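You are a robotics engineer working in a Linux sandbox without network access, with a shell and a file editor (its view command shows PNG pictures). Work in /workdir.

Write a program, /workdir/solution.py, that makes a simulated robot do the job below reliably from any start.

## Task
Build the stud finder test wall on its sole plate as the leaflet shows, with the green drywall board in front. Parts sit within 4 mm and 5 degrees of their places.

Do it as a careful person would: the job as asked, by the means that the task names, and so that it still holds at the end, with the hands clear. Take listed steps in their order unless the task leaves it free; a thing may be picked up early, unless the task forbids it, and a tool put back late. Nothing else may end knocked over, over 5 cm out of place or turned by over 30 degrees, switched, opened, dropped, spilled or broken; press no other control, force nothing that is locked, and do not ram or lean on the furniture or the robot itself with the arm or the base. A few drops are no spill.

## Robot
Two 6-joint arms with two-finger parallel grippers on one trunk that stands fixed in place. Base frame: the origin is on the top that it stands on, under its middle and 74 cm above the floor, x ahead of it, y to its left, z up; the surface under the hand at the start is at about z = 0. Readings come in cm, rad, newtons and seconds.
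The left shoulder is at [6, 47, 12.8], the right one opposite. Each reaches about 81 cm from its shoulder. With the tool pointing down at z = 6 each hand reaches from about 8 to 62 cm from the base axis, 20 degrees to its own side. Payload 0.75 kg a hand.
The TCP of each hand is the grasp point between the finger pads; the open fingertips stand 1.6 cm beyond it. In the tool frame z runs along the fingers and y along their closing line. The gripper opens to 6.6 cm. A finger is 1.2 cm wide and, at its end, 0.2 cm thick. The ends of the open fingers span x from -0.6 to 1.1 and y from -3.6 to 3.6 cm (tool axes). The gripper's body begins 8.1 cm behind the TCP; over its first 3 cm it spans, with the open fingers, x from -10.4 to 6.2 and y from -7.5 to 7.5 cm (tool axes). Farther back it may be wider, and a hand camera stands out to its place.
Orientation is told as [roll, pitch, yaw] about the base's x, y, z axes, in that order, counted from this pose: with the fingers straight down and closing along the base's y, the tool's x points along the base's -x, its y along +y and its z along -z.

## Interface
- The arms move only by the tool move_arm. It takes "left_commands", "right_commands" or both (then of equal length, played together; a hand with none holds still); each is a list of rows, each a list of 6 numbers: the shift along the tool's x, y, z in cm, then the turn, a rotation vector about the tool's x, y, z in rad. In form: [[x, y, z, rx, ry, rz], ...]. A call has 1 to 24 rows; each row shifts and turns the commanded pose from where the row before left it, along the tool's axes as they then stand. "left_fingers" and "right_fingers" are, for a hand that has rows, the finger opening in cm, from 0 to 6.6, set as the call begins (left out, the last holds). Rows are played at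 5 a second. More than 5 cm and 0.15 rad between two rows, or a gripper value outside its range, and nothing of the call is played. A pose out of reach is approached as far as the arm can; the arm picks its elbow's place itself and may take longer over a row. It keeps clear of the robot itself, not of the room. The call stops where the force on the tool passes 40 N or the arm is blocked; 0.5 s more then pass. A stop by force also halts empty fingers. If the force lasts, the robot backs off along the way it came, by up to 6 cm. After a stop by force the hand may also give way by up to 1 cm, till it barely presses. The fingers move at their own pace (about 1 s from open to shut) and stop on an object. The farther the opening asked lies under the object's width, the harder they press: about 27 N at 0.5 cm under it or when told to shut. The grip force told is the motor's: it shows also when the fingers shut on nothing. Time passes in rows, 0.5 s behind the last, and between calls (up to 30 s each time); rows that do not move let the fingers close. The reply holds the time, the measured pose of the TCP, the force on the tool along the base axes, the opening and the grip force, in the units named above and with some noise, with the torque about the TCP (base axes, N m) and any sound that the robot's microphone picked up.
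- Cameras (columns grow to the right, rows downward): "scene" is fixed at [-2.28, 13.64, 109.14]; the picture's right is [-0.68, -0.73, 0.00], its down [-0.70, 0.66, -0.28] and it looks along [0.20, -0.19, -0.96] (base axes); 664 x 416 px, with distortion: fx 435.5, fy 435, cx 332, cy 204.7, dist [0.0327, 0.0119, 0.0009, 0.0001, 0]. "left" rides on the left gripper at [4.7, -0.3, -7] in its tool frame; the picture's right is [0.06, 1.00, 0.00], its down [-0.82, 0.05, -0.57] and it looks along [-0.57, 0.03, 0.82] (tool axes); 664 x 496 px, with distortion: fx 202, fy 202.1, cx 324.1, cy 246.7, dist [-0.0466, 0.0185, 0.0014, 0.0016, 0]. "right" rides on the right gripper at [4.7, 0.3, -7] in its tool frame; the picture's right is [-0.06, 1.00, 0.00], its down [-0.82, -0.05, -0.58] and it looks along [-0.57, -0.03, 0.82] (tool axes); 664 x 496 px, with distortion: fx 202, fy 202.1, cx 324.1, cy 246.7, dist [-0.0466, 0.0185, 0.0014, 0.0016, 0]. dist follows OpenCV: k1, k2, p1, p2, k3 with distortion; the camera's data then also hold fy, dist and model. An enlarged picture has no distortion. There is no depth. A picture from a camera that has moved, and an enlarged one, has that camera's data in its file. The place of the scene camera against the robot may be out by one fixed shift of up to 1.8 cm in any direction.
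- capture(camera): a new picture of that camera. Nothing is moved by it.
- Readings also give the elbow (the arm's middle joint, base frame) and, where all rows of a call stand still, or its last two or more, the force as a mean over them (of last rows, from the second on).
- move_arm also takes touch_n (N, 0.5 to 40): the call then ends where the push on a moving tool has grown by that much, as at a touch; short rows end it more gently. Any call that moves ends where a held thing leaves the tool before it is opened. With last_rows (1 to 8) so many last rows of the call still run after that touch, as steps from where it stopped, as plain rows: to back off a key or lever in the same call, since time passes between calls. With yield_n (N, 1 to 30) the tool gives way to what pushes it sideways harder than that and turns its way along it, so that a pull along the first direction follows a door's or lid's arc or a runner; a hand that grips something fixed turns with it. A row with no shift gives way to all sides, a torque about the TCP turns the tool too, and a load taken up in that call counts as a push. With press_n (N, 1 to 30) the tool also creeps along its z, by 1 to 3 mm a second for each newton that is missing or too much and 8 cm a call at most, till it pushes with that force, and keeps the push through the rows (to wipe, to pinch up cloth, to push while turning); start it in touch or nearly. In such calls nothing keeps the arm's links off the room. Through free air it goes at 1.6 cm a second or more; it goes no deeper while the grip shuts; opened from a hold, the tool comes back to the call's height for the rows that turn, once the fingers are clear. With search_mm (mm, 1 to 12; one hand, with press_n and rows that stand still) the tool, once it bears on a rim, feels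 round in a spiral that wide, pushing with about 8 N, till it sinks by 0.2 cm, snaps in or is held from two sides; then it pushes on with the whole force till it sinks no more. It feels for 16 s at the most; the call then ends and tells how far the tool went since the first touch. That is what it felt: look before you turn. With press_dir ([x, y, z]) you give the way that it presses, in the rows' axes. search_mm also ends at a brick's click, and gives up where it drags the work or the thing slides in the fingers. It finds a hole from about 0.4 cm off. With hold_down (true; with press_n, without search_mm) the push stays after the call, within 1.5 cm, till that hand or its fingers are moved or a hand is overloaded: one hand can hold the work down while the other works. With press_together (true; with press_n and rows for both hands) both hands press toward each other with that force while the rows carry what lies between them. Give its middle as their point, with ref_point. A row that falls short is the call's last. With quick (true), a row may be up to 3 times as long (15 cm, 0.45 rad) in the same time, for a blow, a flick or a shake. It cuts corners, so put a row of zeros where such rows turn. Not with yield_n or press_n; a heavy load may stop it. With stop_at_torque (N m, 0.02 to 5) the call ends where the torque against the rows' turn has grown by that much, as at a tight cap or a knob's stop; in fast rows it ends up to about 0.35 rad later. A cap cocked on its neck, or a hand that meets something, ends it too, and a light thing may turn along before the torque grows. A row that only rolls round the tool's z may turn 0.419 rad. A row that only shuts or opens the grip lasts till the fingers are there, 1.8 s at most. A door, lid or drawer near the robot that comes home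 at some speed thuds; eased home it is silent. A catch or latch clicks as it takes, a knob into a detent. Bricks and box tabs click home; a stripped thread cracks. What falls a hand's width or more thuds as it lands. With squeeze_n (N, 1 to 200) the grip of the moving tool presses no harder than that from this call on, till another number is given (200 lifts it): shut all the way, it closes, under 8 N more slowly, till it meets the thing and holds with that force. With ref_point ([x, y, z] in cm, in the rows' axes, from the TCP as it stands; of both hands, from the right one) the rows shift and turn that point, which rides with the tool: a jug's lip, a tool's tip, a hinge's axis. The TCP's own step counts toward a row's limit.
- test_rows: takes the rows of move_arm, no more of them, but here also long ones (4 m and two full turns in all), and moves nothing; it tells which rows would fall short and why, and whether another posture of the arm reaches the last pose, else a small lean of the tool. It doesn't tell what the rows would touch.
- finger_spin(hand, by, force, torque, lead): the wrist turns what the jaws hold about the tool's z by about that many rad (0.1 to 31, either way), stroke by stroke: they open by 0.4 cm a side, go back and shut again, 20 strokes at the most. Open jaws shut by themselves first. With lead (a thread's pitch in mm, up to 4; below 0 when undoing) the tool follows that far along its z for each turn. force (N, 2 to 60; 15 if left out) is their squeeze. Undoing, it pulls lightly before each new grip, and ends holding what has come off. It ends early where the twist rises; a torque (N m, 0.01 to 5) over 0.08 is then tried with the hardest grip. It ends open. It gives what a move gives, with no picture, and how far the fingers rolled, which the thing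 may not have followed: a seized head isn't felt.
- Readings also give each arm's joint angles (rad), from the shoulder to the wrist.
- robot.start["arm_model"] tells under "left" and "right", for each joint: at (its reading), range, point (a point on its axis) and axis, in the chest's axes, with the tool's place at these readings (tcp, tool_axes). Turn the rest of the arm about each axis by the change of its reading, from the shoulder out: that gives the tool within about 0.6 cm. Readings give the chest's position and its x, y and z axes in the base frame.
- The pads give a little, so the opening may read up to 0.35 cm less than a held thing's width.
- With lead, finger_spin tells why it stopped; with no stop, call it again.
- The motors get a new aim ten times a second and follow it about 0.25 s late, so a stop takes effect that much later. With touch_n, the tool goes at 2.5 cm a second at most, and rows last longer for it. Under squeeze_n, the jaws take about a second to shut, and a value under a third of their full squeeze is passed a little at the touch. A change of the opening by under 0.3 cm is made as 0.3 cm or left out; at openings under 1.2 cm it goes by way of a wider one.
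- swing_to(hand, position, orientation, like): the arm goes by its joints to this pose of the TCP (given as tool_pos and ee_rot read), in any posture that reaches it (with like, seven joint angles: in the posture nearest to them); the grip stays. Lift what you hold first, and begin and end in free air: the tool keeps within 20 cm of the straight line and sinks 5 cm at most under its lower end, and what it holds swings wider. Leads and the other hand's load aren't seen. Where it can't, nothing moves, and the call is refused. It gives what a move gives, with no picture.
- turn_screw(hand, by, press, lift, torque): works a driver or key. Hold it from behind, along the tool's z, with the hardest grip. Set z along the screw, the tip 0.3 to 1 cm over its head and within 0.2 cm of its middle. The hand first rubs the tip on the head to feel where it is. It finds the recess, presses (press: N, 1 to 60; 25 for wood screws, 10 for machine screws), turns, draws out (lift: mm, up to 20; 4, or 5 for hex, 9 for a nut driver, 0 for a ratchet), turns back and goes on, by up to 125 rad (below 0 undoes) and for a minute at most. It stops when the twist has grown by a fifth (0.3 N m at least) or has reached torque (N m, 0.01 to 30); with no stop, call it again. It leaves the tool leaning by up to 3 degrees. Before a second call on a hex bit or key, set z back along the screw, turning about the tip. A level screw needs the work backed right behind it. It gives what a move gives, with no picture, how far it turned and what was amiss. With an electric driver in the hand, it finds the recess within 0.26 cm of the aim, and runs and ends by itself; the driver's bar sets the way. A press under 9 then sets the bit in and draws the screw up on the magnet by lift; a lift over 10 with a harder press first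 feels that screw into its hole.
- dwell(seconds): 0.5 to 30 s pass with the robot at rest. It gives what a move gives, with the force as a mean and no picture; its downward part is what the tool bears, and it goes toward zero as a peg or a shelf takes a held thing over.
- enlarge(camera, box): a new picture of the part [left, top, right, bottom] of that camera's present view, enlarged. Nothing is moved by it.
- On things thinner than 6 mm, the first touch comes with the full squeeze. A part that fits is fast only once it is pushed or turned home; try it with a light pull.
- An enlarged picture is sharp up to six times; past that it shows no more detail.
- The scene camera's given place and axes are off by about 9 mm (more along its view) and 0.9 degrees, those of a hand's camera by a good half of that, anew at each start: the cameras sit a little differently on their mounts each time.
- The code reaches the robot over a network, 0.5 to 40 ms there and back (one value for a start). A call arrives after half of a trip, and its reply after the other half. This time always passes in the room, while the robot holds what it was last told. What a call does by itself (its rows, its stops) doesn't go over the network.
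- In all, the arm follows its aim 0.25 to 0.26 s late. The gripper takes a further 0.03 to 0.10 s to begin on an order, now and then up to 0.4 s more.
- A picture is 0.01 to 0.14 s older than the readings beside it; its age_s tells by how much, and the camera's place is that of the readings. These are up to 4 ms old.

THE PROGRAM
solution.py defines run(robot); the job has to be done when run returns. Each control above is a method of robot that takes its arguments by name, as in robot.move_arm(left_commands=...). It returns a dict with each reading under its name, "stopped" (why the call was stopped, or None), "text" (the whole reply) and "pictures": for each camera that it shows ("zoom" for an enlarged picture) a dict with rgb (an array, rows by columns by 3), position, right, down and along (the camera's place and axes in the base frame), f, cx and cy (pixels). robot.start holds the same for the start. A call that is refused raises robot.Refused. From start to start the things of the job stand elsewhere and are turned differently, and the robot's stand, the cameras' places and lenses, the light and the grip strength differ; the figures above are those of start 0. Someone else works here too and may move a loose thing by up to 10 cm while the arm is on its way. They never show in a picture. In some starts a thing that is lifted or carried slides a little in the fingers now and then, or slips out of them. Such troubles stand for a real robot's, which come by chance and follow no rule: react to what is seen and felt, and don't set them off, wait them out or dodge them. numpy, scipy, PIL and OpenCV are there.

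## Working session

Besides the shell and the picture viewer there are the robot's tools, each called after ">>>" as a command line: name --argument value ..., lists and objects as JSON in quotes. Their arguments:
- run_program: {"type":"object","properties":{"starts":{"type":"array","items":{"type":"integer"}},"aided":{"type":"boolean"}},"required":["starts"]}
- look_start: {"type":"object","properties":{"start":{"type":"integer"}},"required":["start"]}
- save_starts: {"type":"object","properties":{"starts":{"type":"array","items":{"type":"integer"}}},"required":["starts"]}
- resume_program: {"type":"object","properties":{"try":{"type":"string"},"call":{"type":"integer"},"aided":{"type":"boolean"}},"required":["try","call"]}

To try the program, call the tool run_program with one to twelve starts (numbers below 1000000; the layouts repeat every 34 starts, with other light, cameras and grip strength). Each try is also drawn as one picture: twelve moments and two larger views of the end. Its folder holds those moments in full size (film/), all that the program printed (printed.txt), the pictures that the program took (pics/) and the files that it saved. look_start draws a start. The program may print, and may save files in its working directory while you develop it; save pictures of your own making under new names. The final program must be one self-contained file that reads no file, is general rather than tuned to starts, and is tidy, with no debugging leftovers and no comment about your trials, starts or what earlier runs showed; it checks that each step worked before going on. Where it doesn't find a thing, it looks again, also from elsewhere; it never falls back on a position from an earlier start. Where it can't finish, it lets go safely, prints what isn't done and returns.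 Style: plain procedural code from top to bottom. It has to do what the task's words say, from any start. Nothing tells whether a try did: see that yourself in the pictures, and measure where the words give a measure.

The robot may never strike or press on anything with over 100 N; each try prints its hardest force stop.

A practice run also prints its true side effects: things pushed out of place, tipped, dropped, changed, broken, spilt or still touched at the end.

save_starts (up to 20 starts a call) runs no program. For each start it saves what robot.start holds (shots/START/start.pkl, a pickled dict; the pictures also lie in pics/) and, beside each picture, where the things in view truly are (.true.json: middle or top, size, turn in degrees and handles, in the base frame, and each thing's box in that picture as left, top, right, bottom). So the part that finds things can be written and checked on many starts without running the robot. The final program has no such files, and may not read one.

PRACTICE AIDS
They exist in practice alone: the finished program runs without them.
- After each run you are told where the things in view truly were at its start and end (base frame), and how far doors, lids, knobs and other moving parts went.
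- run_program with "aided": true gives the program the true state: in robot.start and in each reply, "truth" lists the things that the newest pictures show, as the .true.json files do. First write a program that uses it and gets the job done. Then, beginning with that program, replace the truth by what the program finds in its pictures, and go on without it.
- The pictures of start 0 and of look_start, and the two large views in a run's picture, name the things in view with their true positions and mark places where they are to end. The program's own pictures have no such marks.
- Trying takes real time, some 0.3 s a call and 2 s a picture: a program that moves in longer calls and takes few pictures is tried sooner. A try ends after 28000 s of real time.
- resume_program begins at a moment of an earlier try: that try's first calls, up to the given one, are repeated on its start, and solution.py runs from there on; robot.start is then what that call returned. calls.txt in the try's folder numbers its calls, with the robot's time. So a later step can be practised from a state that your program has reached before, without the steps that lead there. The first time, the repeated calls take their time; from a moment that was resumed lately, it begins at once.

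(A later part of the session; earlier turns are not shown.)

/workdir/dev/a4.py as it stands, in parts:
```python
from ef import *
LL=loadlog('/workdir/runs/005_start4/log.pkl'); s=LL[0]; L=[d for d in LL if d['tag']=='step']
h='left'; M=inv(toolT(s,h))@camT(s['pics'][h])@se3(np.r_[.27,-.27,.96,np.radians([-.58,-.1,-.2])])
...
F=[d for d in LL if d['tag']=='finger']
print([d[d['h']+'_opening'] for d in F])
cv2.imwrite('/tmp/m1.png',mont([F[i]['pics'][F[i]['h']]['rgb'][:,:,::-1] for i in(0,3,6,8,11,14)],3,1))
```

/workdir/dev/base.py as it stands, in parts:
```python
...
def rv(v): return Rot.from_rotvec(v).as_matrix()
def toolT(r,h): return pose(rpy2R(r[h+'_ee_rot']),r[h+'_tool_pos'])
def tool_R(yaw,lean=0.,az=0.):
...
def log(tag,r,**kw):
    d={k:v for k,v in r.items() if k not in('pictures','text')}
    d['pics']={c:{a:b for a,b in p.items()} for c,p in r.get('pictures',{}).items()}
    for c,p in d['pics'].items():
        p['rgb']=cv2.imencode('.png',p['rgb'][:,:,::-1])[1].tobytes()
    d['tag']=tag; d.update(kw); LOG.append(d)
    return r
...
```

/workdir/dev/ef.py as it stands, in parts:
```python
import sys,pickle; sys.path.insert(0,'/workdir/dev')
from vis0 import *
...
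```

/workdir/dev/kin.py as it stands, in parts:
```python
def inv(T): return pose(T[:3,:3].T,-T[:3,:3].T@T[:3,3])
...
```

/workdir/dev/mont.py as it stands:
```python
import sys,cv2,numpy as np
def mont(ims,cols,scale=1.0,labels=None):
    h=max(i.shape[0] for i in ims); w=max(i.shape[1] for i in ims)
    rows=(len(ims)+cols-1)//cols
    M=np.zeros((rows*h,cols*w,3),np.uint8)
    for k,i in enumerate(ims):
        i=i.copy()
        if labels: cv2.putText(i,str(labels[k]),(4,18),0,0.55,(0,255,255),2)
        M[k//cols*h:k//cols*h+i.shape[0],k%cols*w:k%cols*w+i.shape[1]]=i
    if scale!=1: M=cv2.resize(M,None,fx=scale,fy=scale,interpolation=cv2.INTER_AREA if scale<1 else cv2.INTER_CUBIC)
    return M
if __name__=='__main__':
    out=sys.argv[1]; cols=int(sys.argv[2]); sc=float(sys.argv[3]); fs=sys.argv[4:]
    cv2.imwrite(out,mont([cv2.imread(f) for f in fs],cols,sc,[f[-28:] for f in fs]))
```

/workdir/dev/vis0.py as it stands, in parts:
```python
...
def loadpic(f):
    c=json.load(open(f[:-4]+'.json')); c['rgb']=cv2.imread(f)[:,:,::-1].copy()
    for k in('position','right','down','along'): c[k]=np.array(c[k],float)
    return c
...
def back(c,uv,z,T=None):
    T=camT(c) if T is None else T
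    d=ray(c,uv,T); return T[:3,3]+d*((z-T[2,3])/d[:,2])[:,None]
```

View /tmp/m1.png

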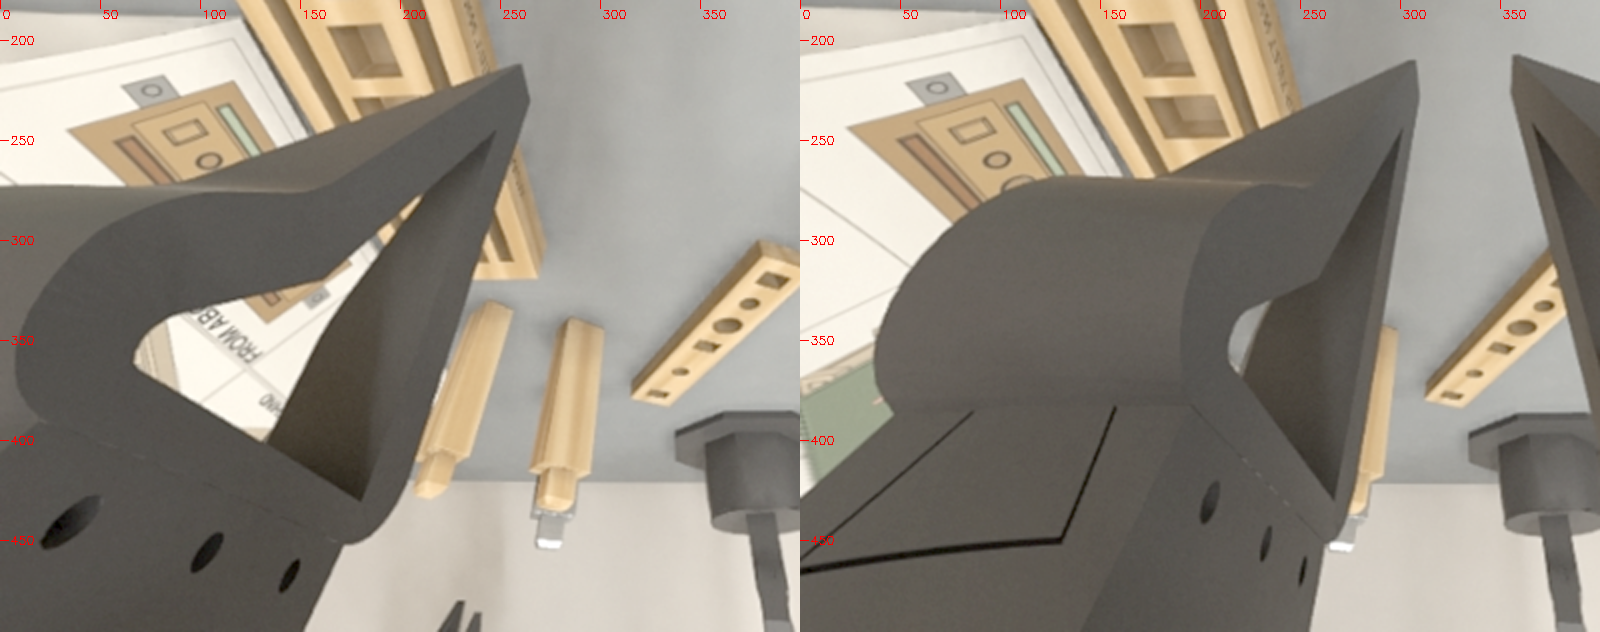

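```bash
cd /workdir && mkdir -p src && cat > src/10_head.py <<'E'
"""Build the stud finder test wall on its sole plate.

The parts are found by matching edge models in the hand cameras' pictures.  The sole plate is
screwed down, so each picture of it also tells how far that arm's readings are from the truth.
Lengths are in cm, angles in rad, and poses are 4 x 4 matrices in the robot's base frame.
"""
import itertools

import cv2
import numpy as np
from scipy.spatial.transform import Rotation

DEG = np.pi / 180
HANDS = ("left", "right")

# The kit.  The sole plate's x runs from the copper end to the blue end, and its y to the back.
SOLE_TOP, FLOOR = 3.29, 1.3
STUD_X, SHOULDER_Z, SLOT_Y = 10.915, 11.7, 3.225
COPPER_X, WHITE_X, BLUE_X = -5.458, 3.83, 7.473

# Colours as log(red / green) and log(blue / green), then the spread of each.
COLOURS = {
    "pine": (0.27, -0.52, 0.09, 0.15),
    "steel": (0.0, 0.0, 0.06, 0.08),
    "copper": (0.78, -0.95, 0.2, 0.4),
    "white": (0.02, -0.05, 0.05, 0.08),
    "blue": (-0.9, 0.65, 0.4, 0.25),
    "plywood": (0.48, -0.68, 0.1, 0.2),
    "green": (-0.14, -0.22, 0.06, 0.1),
}


# ---------------------------------------------------------------- poses

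def pose(rotation=np.eye(3), position=(0, 0, 0)):
    T = np.eye(4)
    T[:3, :3], T[:3, 3] = rotation, position
    return T


def turn(*vector):
    return cv2.Rodrigues(np.array(vector, float))[0]


def shift(*position):
    return pose(position=position)


def flat(x, y, z, yaw):
    return pose(turn(0, 0, yaw), (x, y, z))


def twist(v):
    return pose(turn(*v[3:]), v[:3])


def untwist(T):
    return np.r_[T[:3, 3], Rotation.from_matrix(T[:3, :3]).as_rotvec()]


def inverse(T):
    return pose(T[:3, :3].T, -T[:3, :3].T @ T[:3, 3])


def apply(T, points):
    return np.asarray(points, float) @ T[:3, :3].T + T[:3, 3]


def unit(v):
    return v / (np.linalg.norm(v, axis=-1, keepdims=True) + 1e-12)


def yaw_of(T):
    return np.arctan2(T[1, 0], T[0, 0])


def wrap(angle):
    return (angle + np.pi) % (2 * np.pi) - np.pi


E
cat > src/20_shapes.py <<'E'
# ---------------------------------------------------------------- shapes
# A shape has "edges", "skin" (points on its surface, with normals) and solid "boxes" (middle and
# half size).  An edge sample is a row: point, tangent, the normals of the two faces that meet
# there, a radius (for a pipe's outline) and a flag for edges that are darker on their left.

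def line(a, b, normal, other, step, dark=0, radius=0.0):
    a, b = np.array(a, float), np.array(b, float)
    length = np.linalg.norm(b - a)
    count = max(2, round(length / step))
    margin = min(0.12 / length, 0.2)
    along = margin + (1 - 2 * margin) * (np.arange(count) + 0.5) / count
    rest = np.r_[(b - a) / length, normal, other, radius, dark]
    return np.c_[a + np.outer(along, b - a), np.tile(rest, (count, 1))]


def outline(corners, step):
    """A dark patch or a pocket's rim; its corners run anticlockwise as seen from outside."""
    corners = np.array(corners, float)
    normal = unit(np.cross(corners[1] - corners[0], corners[2] - corners[1]))
    return np.vstack([line(corners[i - 1], corners[i], normal, normal, step, 1) for i in range(4)])


def rectangle(x, y, z, length, width):
    return np.array([(x + a * length / 2, y + b * width / 2, z)
                     for a, b in ((-1, -1), (1, -1), (1, 1), (-1, 1))])


def ring(x, z, radius, facing, hole=False):
    angle = np.arange(14) * np.pi / 7
    out = np.c_[np.cos(angle), np.sin(angle), 0 * angle]
    normal = np.tile((0, 0, facing), (14, 1))
    return np.c_[radius * out + (x, 0, z), np.cross((0, 0, 1), out), normal,
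                 normal if hole else out, 0 * angle, 0 * angle + hole]


def block(low, high, step, rims=(-1, 1)):
    """Edges of the solid between two level rectangles, with the rims at its bottom and top."""
    sides = [unit(np.cross(low[i] - low[i - 1], high[i] - low[i])) for i in range(4)]
    edges = [line(low[i], high[i], sides[i], sides[(i + 1) % 4], step) for i in range(4)]
    for facing in rims:
        rim = high if facing > 0 else low
        edges += [line(rim[i - 1], rim[i], (0, 0, facing), sides[i], min(step, 0.7))
                  for i in range(4)]
    return np.vstack(edges)


def cuboid(length, width, bottom, top, step, rims=(-1, 1)):
    return block(rectangle(0, 0, bottom, length, width), rectangle(0, 0, top, length, width),
                 step, rims)


def box_skin(middle, half, counts):
    rows = []
    for axis, side in itertools.product(range(3), (-1, 1)):
        ticks = [[side] if i == axis else (2 * np.arange(n) + 1) / n - 1
                 for i, n in enumerate(counts)]
        rows += [np.r_[middle + np.multiply(half, p), side * np.eye(3)[axis]]
                 for p in itertools.product(*ticks)]
    return np.array(rows)


def sole_shape():
    pockets = [(x, 0, 2.72, 3.92) for x in (-STUD_X, 0, STUD_X)]
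    pockets += [(COPPER_X, 0, 1.9, 1.9), (WHITE_X, 0, 2.8, 2.8), (BLUE_X, 0, 1.9, 1.9)]
    pockets += [(0, y, 24.45, 1.05) for y in (-SLOT_Y, SLOT_Y)]
    edges = [outline(rectangle(x, y, SOLE_TOP, a, b), 0.7) for x, y, a, b in pockets]
    edges.append(outline(rectangle(0, 0, SOLE_TOP, 28.3, 10.1), 0.7) * np.r_[np.ones(13), 0])
    skin = [(x, y, SOLE_TOP, 0, 0, 1) for x in np.linspace(-13, 13, 10) for y in (-4.4, 4.4)]
    skin += [(x, 0, SOLE_TOP, 0, 0, 1) for x in (-13.2, -8.6, -7.4, -3.6, -2.3, 13.2)]
    return dict(kind="sole", colour="pine", edges=np.vstack(edges), skin=np.array(skin),
                boxes=[((0, 0, SOLE_TOP / 2), (14.15, 5.05, SOLE_TOP / 2))])


def stud_shape(colour):
    edges = [cuboid(2.6, 3.8, 0.24, SHOULDER_Z, 0.6), cuboid(1.6, 2.2, SHOULDER_Z, 12.85, 0.4, [1]),
             block(rectangle(0, 0, 12.85, 1.6, 2.2), rectangle(0, 0, 13.3, 1.0, 1.6), 0.4, [1])]
    body = ((0, 0, SHOULDER_Z / 2), (1.3, 1.9, SHOULDER_Z / 2))
    return dict(kind="stud", colour=colour, edges=np.vstack(edges),
                skin=box_skin(*body, (2, 2, 6)), boxes=[body, ((0, 0, 12.3), (0.8, 1.1, 0.6))])


def plate_shape():
    edges = [cuboid(26, 4.6, 0, 1.8, 0.7)]
    edges += [outline(rectangle(x, 0, 1.8, 1.75, 2.38), 0.5) for x in (-STUD_X, 0, STUD_X)]
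    edges += [ring(x, 1.8, radius, 1, hole=True)
              for x, radius in ((COPPER_X, 0.89), (WHITE_X, 1.345), (BLUE_X, 0.89))]
    skin = [(x, y, 1.8, 0, 0, 1) for x in np.linspace(-12.4, 12.4, 10) for y in (-1.8, 1.8)]
    skin += [(x, 0, 1.8, 0, 0, 1) for x in (-8.8, -7.5, -3.6, -2)]
    return dict(kind="plate", colour="pine", edges=np.vstack(edges), skin=np.array(skin),
                boxes=[((0, 0, 0.9), (13, 2.3, 0.9))])


def pipe_shape(colour, radius, bore):
    none = (0, 0, 0)
    edges = [line((0, 0, 0), (0, 0, 15.8), none, none, 0.6, 0, r) for r in (-radius, radius)]
    edges += [ring(0, 0, radius, -1), ring(0, 15.8, radius, 1), ring(0, 15.8, bore, 1, hole=True)]
    skin = [(0, 0, z, 0, 0, 0) for z in np.linspace(3.5, 14.5, 16)]
    return dict(kind="pipe", colour=colour, edges=np.vstack(edges), skin=np.array(skin),
                boxes=[((0, 0, 7.9), (radius, radius, 7.9))])


def board_shape(colour):
    edges = [cuboid(24, 0.9, 0.2, 12.8, 0.7),
             block(rectangle(0, 0, 12.8, 24, 0.9), rectangle(0, 0, 13, 23.7, 0.6), 0.7, [1])]
    body = ((0, 0, 6.5), (12, 0.45, 6.5))
    return dict(kind="board", colour=colour, edges=np.vstack(edges),
                skin=box_skin(*body, (8, 1, 4)), boxes=[body])


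def leaflet_shape():
    corners = np.array([(-21, -9.65, 0), (21, -9.65, 0), (21, 3.75, 26.5), (-21, 3.75, 26.5)])
    edges = outline(corners, 1.5) * np.r_[np.ones(13), 0]
    middle = corners.mean(0)
    skin = np.c_[middle + 0.96 * (edges[::2, :3] - middle), edges[::2, 6:9]]
    boxes = [((0, 0.253 * z, z + 1.1), (21, 9.65 - 0.253 * z, 1.1)) for z in np.arange(12) * 2.2]
    return dict(kind="leaflet", colour="white", edges=edges, skin=skin, boxes=boxes)


FINGER = dict(tip=(0.55, 0.0, 1.6), heel=(-0.55, 0.0, 1.6), outer=(0.55, 0.2, 1.6),
              knee=(1.8, 1.7, -3.9), inner=(-1.5, 0.2, -4.0))


def finger_points(opening, side):
    """Corners of a finger's outline in the tool frame."""
    return {name: np.array((x, side * (opening / 2 + y), z)) for name, (x, y, z) in FINGER.items()}


def fingers_shape(opening):
    edges, none = [], (0, 0, 0)
    for side in (-1, 1):
        p = finger_points(opening, side)
        pieces = [(p["knee"], p["outer"], 0.25), (p["tip"], p["heel"], 0.12),
                  (p["heel"], p["inner"], 0.25),
                  (p["knee"] + (0, side * 1.0, 0), p["knee"] + (0, side * 0.2, 0), 0.15)]
        edges += [line(*(a, b)[::side], none, none, step, 1) for a, b, step in pieces]
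    return dict(kind="fingers", edges=np.vstack(edges), boxes=[])


E
cat > src/30_vision.py <<'E'
# ---------------------------------------------------------------- pictures
# A view is a picture without distortion, with the pose of the hand that took it and that pose's
# covariance.  A thing is a dict with a "shape", a pose "T" and, while held, a "hand" and a "grip".

def new_view(picture, hand, T, cov, mount):
    lens = np.array([picture["f"], picture.get("fy", picture["f"]), picture["cx"], picture["cy"]])
    rgb = picture["rgb"].astype(np.float32)
    clear = np.ones(rgb.shape[:2], np.uint8)
    if "dist" in picture:
        K = np.array([[lens[0], 0, lens[2]], [0, lens[1], lens[3]], [0, 0, 1]])
        maps = cv2.initUndistortRectifyMap(K, np.array(picture["dist"], float), None, K,
                                           rgb.shape[1::-1], cv2.CV_32FC1)
        rgb = cv2.remap(rgb, *maps, cv2.INTER_CUBIC, borderMode=cv2.BORDER_REPLICATE)
        clear = cv2.remap(clear, *maps, cv2.INTER_NEAREST)
    clear = cv2.erode(clear, np.ones((7, 7)), borderValue=0)
    image = cv2.GaussianBlur(rgb, (0, 0), 0.6)
    grain = np.median(np.abs(image[:, 2:] - image[:, :-2]))
    return dict(image=image, lens=lens, clear=clear, grain=grain, hand=hand, T=T, cov=cov,
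                mount=mount, maps={})


def camera_of(view):
    return view["T"] @ view["mount"]


def to_pixels(view, X):
    return X[..., :2] / np.maximum(X[..., 2:], 0.3) * view["lens"][:2] + view["lens"][2:]


def pixel_of(view, points):
    return to_pixels(view, apply(inverse(camera_of(view)), points))


def lookup(view, X):
    """Rows and columns of points in the camera's frame, and whether they are in clear view."""
    height, width = view["clear"].shape
    pixel = to_pixels(view, X) + 0.5
    col = np.clip(pixel[..., 0], 0, width - 1).astype(int)
    row = np.clip(pixel[..., 1], 0, height - 1).astype(int)
    return row, col, (view["clear"][row, col] > 0) & (X[..., 2] > 1)


def mask_fingers(view, opening):
    for side in (-1, 1):
        p = finger_points(opening, side)
        corners = [p["heel"], p["tip"], p["outer"], p["knee"], p["knee"] + (0, side * 15, 0),
                   (-2, side * 20, -7.5), (-2, p["inner"][1], -7.5), p["inner"]]
        polygon = np.int32(to_pixels(view, apply(inverse(view["mount"]), corners)))
        cv2.fillPoly(view["clear"], [polygon], 0)
        cv2.polylines(view["clear"], [polygon], True, 0, int(view["lens"][0] / 35))


def edge_points(edges, T):
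    """Edge samples at poses T in the camera's frame: points, directions in the picture, shown."""
    R, origin = np.swapaxes(T[..., :3, :3], -1, -2), T[..., None, :3, 3]
    X, tangent = edges[:, :3] @ R + origin, edges[:, 3:6] @ R
    shown = ((edges[:, 6:9] @ R * X).sum(-1) <= 0) | ((edges[:, 9:12] @ R * X).sum(-1) <= 0)
    if edges[:, 12].any():
        side = np.cross(tangent, X)
        reach = np.maximum((side ** 2).sum(-1) - edges[:, 12] ** 2, 0.01)
        X = X + side * (edges[:, 12] / np.sqrt(reach))[..., None]
    return X, tangent[..., :2] * X[..., 2:] - X[..., :2] * tangent[..., 2:], shown


def solids(things, grow=0.0):
    """The boxes of things: the poses that take a point into each box's frame, and half sizes."""
    boxes = [(shift(*np.negative(middle)) @ inverse(thing["T"]), np.add(half, grow))
             for thing in things for middle, half in thing["shape"]["boxes"]]
    return (np.array([box[0] for box in boxes]).reshape(-1, 4, 4),
            np.array([box[1] for box in boxes]).reshape(-1, 1, 3))


def into_boxes(boxes, points):
    return points @ np.swapaxes(boxes[0][:, :3, :3], 1, 2) + boxes[0][:, None, :3, 3]


def hidden(boxes, eye, points):
    """Which points have a box between them and the eye."""
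    start = into_boxes(boxes, eye[None])
    ray = into_boxes(boxes, points) - start + 1e-9
    a, b = (-boxes[1] - start) / ray, (boxes[1] - start) / ray
    enter, leave = np.minimum(a, b).max(-1), np.maximum(a, b).min(-1)
    return ((enter < leave) & (enter < 1) & (leave > 0)).any(0)


def find_edges(view, thing, others, radius):
    """For each edge sample in view, up to three edges of the picture within radius pixels."""
    camera, edges = camera_of(view), thing["shape"]["edges"]
    X, along, shown = edge_points(edges, inverse(camera) @ thing["T"])
    shown &= lookup(view, X)[2] & (np.linalg.norm(along, axis=1) > 0.08 * X[:, 2])
    points = apply(camera, X[shown])
    shown[shown] = ~(hidden(solids(others, 0.03), camera[:3, 3], points)
                     | hidden(solids([thing], -0.03), camera[:3, 3], points))
    if not shown.any():
        return None
    edges, pixel, along = edges[shown], to_pixels(view, X[shown]), unit(along[shown])
    across = np.c_[-along[:, 1], along[:, 0]]
    steps = np.arange(-radius - 1, radius + 1.01, 0.5)
    profile = 0
    for aside in (-2, -1, 0, 1, 2):
        spot = np.float32((pixel + aside * along)[:, None] + steps[:, None] * across[:, None])
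        profile = profile + cv2.remap(view["image"], spot, None, cv2.INTER_LINEAR) / 5
    slope = profile[:, 2:] - profile[:, :-2]
    strength = np.sqrt((slope ** 2).mean(-1)) * ((edges[:, 13:] == 0) | (slope.sum(-1) > 0))
    before, peak, after = strength[:, :-2], strength[:, 1:-1], strength[:, 2:]
    floor = 0.8 + 0.6 * view["grain"]
    weight = (peak > before) * (peak >= after) * np.clip((peak - floor) / (peak + 3 * floor), 0, 1)
    place = steps[2:-2] + 0.25 * (before - after) / np.minimum(before - 2 * peak + after, -1e-6)
    best = np.argsort(-weight, axis=1)[:, :3]
    offset = np.take_along_axis(place, best, 1).clip(-radius, radius)
    return dict(edges=edges, across=across, place=(pixel * across).sum(1)[:, None] + offset,
                weight=np.take_along_axis(weight, best, 1))


def edge_errors(view, thing, found, scale):
    """Each sample's distance from its likeliest edge, its weight, its point and the gradient."""
    camera = camera_of(view)
    X = edge_points(found["edges"], inverse(camera) @ thing["T"])[0]
    error = (to_pixels(view, X) * found["across"]).sum(1)[:, None] - found["place"]
    weight = found["weight"] / (1 + (error / scale) ** 2) ** 2
    best = (np.arange(len(X)), weight.argmax(1))
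    slope = found["across"] * view["lens"][:2] / X[:, 2:]
    gradient = np.c_[slope, -(slope * X[:, :2]).sum(1) / X[:, 2]] @ camera[:3, :3].T
    return error[best], weight[best], apply(camera, X), gradient


def fit(views, things, spreads, radii, blockers=()):
    """Adjust the views' hands, and the things named in spreads, till the edges match.

    A spread gives the six standard deviations of a thing's pose: in its own frame, or in the
    tool's frame if it is held.  Each thing is given "seen" and "matched" counts of its samples.
    """
    holders = {view["hand"]: i for i, view in reversed(list(enumerate(views)))}
    slots = {name: len(views) + i for i, name in enumerate(spreads)}
    starts = [view["T"] for view in views]
    starts += [things[name]["grip" if things[name].get("hand") else "T"] for name in spreads]
    priors = [np.linalg.inv(view["cov"]) for view in views]
    priors += [np.diag(1 / np.square(spread)) for spread in spreads.values()]
    x = np.zeros((len(starts), 6))

    def update():
        for i, view in enumerate(views):
            view["T"] = starts[i] @ twist(x[i])
        for name, i in slots.items():
            if things[name].get("hand"):
                things[name]["grip"] = twist(x[i]) @ starts[i]
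            else:
                things[name]["T"] = starts[i] @ twist(x[i])
        for thing in things.values():
            if thing.get("hand") in holders:
                thing["T"] = views[holders[thing["hand"]]]["T"] @ thing["grip"]

    update()
    for radius in radii:
        marks = []
        for (i, view), (name, thing) in itertools.product(enumerate(views), things.items()):
            others = [other for other in things.values() if other is not thing] + list(blockers)
            found = find_edges(view, thing, others, radius * view.get("zoom", 1))
            if found:
                marks.append((i, name, found))
        for scale in (0.6, 0.4, 0.3, 0.3):
            normal, pull = np.zeros((x.size, x.size)), np.zeros(x.size)
            for i, prior in enumerate(priors):
                normal[6 * i:6 * i + 6, 6 * i:6 * i + 6] = prior
                pull[6 * i:6 * i + 6] = prior @ x[i]
            for i, name, found in marks:
                view, thing = views[i], things[name]
                error, weight, points, gradient = edge_errors(
                    view, thing, found, scale * radius * view.get("zoom", 1))
                movers = [(i, view["T"], -1)]
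                pivot = thing["T"]
                if thing.get("hand") in holders:
                    pivot = views[holders[thing["hand"]]]["T"]
                    movers.append((holders[thing["hand"]], pivot, 1))
                if name in slots:
                    movers.append((slots[name], pivot, 1))
                J = np.zeros((len(error), x.size))
                for slot, frame, sign in movers:
                    g = sign * gradient @ frame[:3, :3]
                    J[:, 6 * slot:6 * slot + 6] += np.c_[g, np.cross(apply(inverse(frame), points), g)]
                weight = weight / view.get("zoom", 1)
                normal += J.T @ (J * weight[:, None])
                pull += J.T @ (weight * error)
            x -= np.linalg.solve(normal, pull).reshape(-1, 6)
            update()
    cov = np.linalg.inv(normal)
    for i, view in enumerate(views):
        view["fitted"] = cov[6 * i:6 * i + 6, 6 * i:6 * i + 6]
    for thing in things.values():
        thing["seen"] = thing["matched"] = 0
    for i, name, found in marks:
        error, weight = edge_errors(views[i], things[name], found, 1.0)[:2]
        things[name]["seen"] += len(error)
        things[name]["matched"] += np.sum((weight > 0.02) & (abs(error) < 0.8 * views[i].get("zoom", 1)))


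def edge_map(view, slack):
    """For each of eight directions, how near each pixel is to an edge that runs that way."""
    if slack not in view["maps"]:
        image = cv2.GaussianBlur(view["image"], (0, 0), 0.8)
        dx, dy = (np.int16(10 * cv2.Sobel(image, cv2.CV_32F, *d)) for d in ((1, 0), (0, 1)))
        floor = 50 + 35 * view["grain"]
        ridge = cv2.Canny(dx, dy, floor, 1.6 * floor, L2gradient=True) > 0
        channel = (np.float32(dx) ** 2 + np.float32(dy) ** 2).argmax(-1)[..., None]
        angle = np.arctan2(np.take_along_axis(dx, channel, 2), -np.take_along_axis(dy, channel, 2))
        layers = []
        for k in range(8):
            chosen = ridge & (np.cos(2 * angle[..., 0] - k * np.pi / 4) > np.cos(44 * DEG))
            distance = cv2.distanceTransform(np.uint8(~chosen), cv2.DIST_L2, 3)
            near = np.exp(-0.5 * (np.minimum(distance, 50) / slack) ** 2)
            layers.append(near - 0.6 * cv2.GaussianBlur(near, (0, 0), 4 * slack) - 0.25)
        view["maps"][slack] = np.array(layers)
    return view["maps"][slack]


def colour_map(view, colour):
    """How well each pixel matches a colour, with the grey table taken as neutral."""
    if colour not in view["maps"]:
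        level = np.log(view["image"].clip(0) + 4)
        tint = level[..., ::2] - level[..., 1:2]
        plain = (abs(tint) < 0.22).all(-1) & (view["clear"] > 0) & (level[..., 1] > 3.8)
        if plain.sum() > 2000:
            tint = tint - np.median(tint[plain], axis=0)
        miss = (tint - COLOURS[colour][:2]) / COLOURS[colour][2:]
        view["maps"][colour] = np.exp(-0.25 * (miss ** 2).sum(-1)) - 0.5
    return view["maps"][colour]


def scores(views, shape, poses, slack, blockers=(), samples=110):
    """How well the views agree with the shape lying at each of the poses."""
    edges = shape["edges"][::max(1, len(shape["edges"]) // samples)]
    total = np.zeros(len(poses))
    for view, first in itertools.product(views, range(0, len(poses), 4000)):
        T = inverse(camera_of(view)) @ poses[first:first + 4000]
        X, along, shown = edge_points(edges, T)
        row, col, clear = lookup(view, X)
        way = np.rint(np.arctan2(along[..., 1], along[..., 0]) * 8 / np.pi).astype(int) % 8
        score = (edge_map(view, slack)[way, row, col] * (shown & clear)).sum(1) / len(edges)
        if "skin" in shape:
            R = np.swapaxes(T[:, :3, :3], 1, 2)
            X = shape["skin"][:, :3] @ R + T[:, None, :3, 3]
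            row, col, clear = lookup(view, X)
            clear &= (shape["skin"][:, 3:] @ R * X).sum(-1) <= 0
            match = colour_map(view, shape["colour"])[row, col]
            score += (np.minimum(match, 0.15) * clear).sum(1) / len(shape["skin"])
        total[first:first + 4000] += score
    return total


def grid(turned, xs, ys, zs=(0,)):
    """Each of some poses at each of a grid of shifts."""
    shifts = np.array(list(itertools.product(xs, ys, zs)))
    poses = np.repeat(np.array(turned)[None], len(shifts), axis=0)
    poses[..., :3, 3] += shifts[:, None]
    return poses.reshape(-1, 4, 4)


def ticks(reach, step):
    return np.arange(-int(reach / step), int(reach / step) + 1) * step


E
cat > dev/lib.py <<'E'
import sys,glob,pickle,json,time
sys.path.insert(0,'/workdir/dev')
for _f in sorted(glob.glob('/workdir/src/*.py')): exec(compile(open(_f).read(),_f,'exec'))
from mont import mont
np.set_printoptions(precision=2,suppress=True,linewidth=200)
def loadlog(f):
    L=pickle.load(open(f,'rb'))
    for d in L:
        for p in d.get('pics',{}).values(): p['rgb']=cv2.imdecode(np.frombuffer(p['rgb'],np.uint8),1)[:,:,::-1].copy()
    return L
def loadpic(f):
    c=json.load(open(f[:-4]+'.json')); c['rgb']=cv2.imread(f)[:,:,::-1].copy(); return c
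def camT(c):
    U,_,V=np.linalg.svd(np.stack([c['right'],c['down'],c['along']],1)); return pose(U@V,c['position'])
def toolT(r,h): return pose(Rotation.from_euler('xyz',r[h+'_ee_rot']).as_matrix()@np.diag([-1.,1,-1]),r[h+'_tool_pos'])
def overlay(view,things,s=2,box=None,blockers=()):
    im=view['image'].clip(0,255).astype(np.uint8)[:,:,::-1].copy(); im[view['clear']==0]//=2; im[view['clear']==0]+=np.uint8((40,0,0))
    im=cv2.resize(im,None,fx=s,fy=s,interpolation=cv2.INTER_CUBIC)
    for t in things:
        f=find_edges(view,t,[o for o in things if o is not t]+list(blockers),2*view.get('zoom',1))
        if not f: continue
        e,w,P,g=edge_errors(view,t,f,1.)
        for u,ok in zip((pixel_of(view,P)+.5)*s-.5,(w>.02)&(abs(e)<.8*view.get('zoom',1))):
            cv2.circle(im,(int(u[0]*16),int(u[1]*16)),int(10+3*s),(0,255,0) if ok else (0,0,255),-1,cv2.LINE_AA,4)
    if box is not None: im=im[int(box[1]*s):int(box[3]*s),int(box[0]*s):int(box[2]*s)]
    return im
def truth(s): return json.load(open(f'/workdir/shots/{s}/pics/000_scene.true.json'))['things']
def start(s): return pickle.load(open(f'/workdir/shots/{s}/start.pkl','rb'))
E
cat > dev/f1.py <<'E'
from lib import *
from scipy.optimize import least_squares
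from scipy.sparse import lil_matrix
LL=loadlog('/workdir/runs/005_start4/log.pkl'); groups=[]
for h in HANDS:
    groups.append([(new_view(d['pics'][h],h,np.eye(4),np.eye(6)*1e-10,inverse(toolT(LL[0],h))@camT(LL[0]['pics'][h])),d[h+'_opening']) for d in LL if d['tag']=='finger' and d['h']==h and d[h+'_opening']>2][::-1])
for s in range(40):
    st=start(s)
    for h in HANDS: groups.append([(new_view(st['pictures'][h],h,np.eye(4),np.eye(6)*1e-10,inverse(toolT(st,h))@camT(st['pictures'][h])),6.61)])
print(untwist(groups[0][0][0]['mount']),np.std([untwist(g[0][0]['mount']) for g in groups[2::2]],0))
G=[]
for g in groups:
    v,o=g[0]; sh=fingers_shape(o); P=grid([np.eye(4)],ticks(1.2,.2),ticks(1.2,.2),ticks(1.6,.2)); sc=scores([v],sh,P,3)
    t=dict(shape=sh,hand=v['hand'],grip=P[sc.argmax()]); fit([v],{'f':t},{'f':[.5,.5,.5,.01,.01,.01]},(8,5,3)); G.append(untwist(t['grip']))
keys=list(FINGER); x=np.r_[np.ravel([FINGER[k] for k in keys]),np.ravel(G)]; x0=x.copy(); n=15
def setF(x):
    for i,k in enumerate(keys): FINGER[k]=tuple(x[3*i:3*i+3])
import lib
def line_fixed(a,b,normal,other,step,dark=0,radius=0.,_l=line):
    return _l(a,b,normal,other,np.linalg.norm(np.subtract(b,a))/{.25:22,.12:8,.15:5}[step],dark,radius)
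lib.line=line_fixed
for R in(5,3,2,2):
    setF(x); M=[]
    for j,g in enumerate(groups):
        for v,o in g:
            sh=fingers_shape(o); sh['edges'][:,6]=np.arange(len(sh['edges']))*1e-30*0; t=dict(shape=sh,T=twist(x[n+6*j:n+6*j+6])); f=find_edges(v,t,[],R)
            idx=np.array([np.flatnonzero((sh['edges']==e).all(1))[0] for e in f['edges']]); M.append((j,v,o,f,idx))
    def res(x):
        setF(x); S={o:fingers_shape(o)['edges'] for o in set(m[2] for m in M)}; out=[]
        for j,v,o,f,idx in M:
            X=apply(inverse(v['mount'])@twist(x[n+6*j:n+6*j+6]),S[o][idx,:3])
            out.append(((to_pixels(v,X)*f['across']).sum(1)-f['place'][:,0])*f['weight'][:,0])
        return out
    sig=np.r_[.02,.05,.02,.02,.05,.02,.05,.1,.01,.5,.5,.1,.5,.5,.01,np.tile([.5,.5,.5,.01,.01,.01],len(groups))]
    x0[n:]=0
    def F(x): return np.r_[np.concatenate(res(x)),.3*(x-x0)/sig]
    N=[len(r) for r in res(x)]; S=lil_matrix((sum(N)+len(x),len(x))); S[:sum(N),:n]=1; o=0
    for m,k in zip(M,N): S[o:o+k,n+6*m[0]:n+6*m[0]+6]=1; o+=k
    for i in range(len(x)): S[o+i,i]=1
    r=least_squares(F,x,jac_sparsity=S,loss='cauchy',f_scale=.5,x_scale=sig,max_nfev=20); x=r.x; setF(x)
    A=x[n:].reshape(-1,6)*[1,1,1,57.3,57.3,57.3]
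    print({k:tuple(np.round(v,2).tolist()) for k,v in FINGER.items()},np.median(abs(r.fun)),'\nmean',A.mean(0),'sd',A.std(0),'max',abs(A).max(0))
print(A[:2],A[10:12])
ims=[overlay(v,[dict(shape=fingers_shape(o),T=twist(x[n+6*j:n+6*j+6]))],1,(0,170,664,496)) for j,v,o,f,idx in [M[i] for i in(0,3,7,10,14,20,33,41,52)]]
cv2.imwrite('/tmp/m1.png',mont(ims,3))
E
cd dev && time python3 f1.py
```

```text
[ 4.8  -0.31 -7.02 -0.49 -0.46  1.46] [0.07 0.06 0.01 0.   0.   0.  ]
{'tip': (0.55, 0.0, 1.6), 'heel': (-0.55, 0.01, 1.6), 'outer': (0.55, 0.19, 1.6), 'knee': (1.77, 1.84, -3.9), 'inner': (-1.61, 0.11, -4.0)} 0.22725611674781618 
mean [ 0.39 -0.05 -0.07 -0.1  -0.65 -0.07] sd [0.4  0.3  0.56 0.42 0.45 0.37] max [1.17 0.87 1.66 1.23 1.73 0.79]
{'tip': (0.55, -0.0, 1.6), 'heel': (-0.55, 0.02, 1.6), 'outer': (0.54, 0.19, 1.6), 'knee': (1.76, 1.9, -3.91), 'inner': (-1.71, 0.14, -4.0)} 0.22837311423670303 
mean [ 0.4  -0.05 -0.07 -0.1  -0.65 -0.07] sd [0.4  0.3  0.56 0.42 0.44 0.38] max [1.17 0.85 1.65 1.23 1.73 0.8 ]
{'tip': (0.55, -0.01, 1.6), 'heel': (-0.55, 0.03, 1.6), 'outer': (0.54, 0.19, 1.6), 'knee': (1.75, 1.9, -3.91), 'inner': (-1.76, 0.16, -4.0)} 0.19442463390132841 
mean [ 0.4  -0.05 -0.07 -0.1  -0.65 -0.07] sd [0.4  0.3  0.56 0.42 0.44 0.38] max [1.17 0.84 1.64 1.23 1.73 0.81]
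{'tip': (0.55, -0.01, 1.6), 'heel': (-0.55, 0.03, 1.6), 'outer': (0.54, 0.19, 1.6), 'knee': (1.74, 1.93, -3.91), 'inner': (-1.83, 0.19, -4.0)} 0.18609235200752056 
mean [ 0.4  -0.05 -0.07 -0.1  -0.65 -0.07] sd [0.4  0.3  0.56 0.41 0.44 0.38] max [1.17 0.84 1.64 1.23 1.73 0.81]
[[ 0.85 -0.36 -0.67 -0.26 -0.23  0.58]
 [ 0.34  0.32 -0.15 -0.42 -1.23  0.75]] [[ 0.84 -0.36 -0.67 -0.26 -0.19  0.54]
 [ 0.31  0.31 -0.1  -0.39 -1.29  0.74]]
real	0m47.241s
user	0m35.758s
sys	0m3.296s
```

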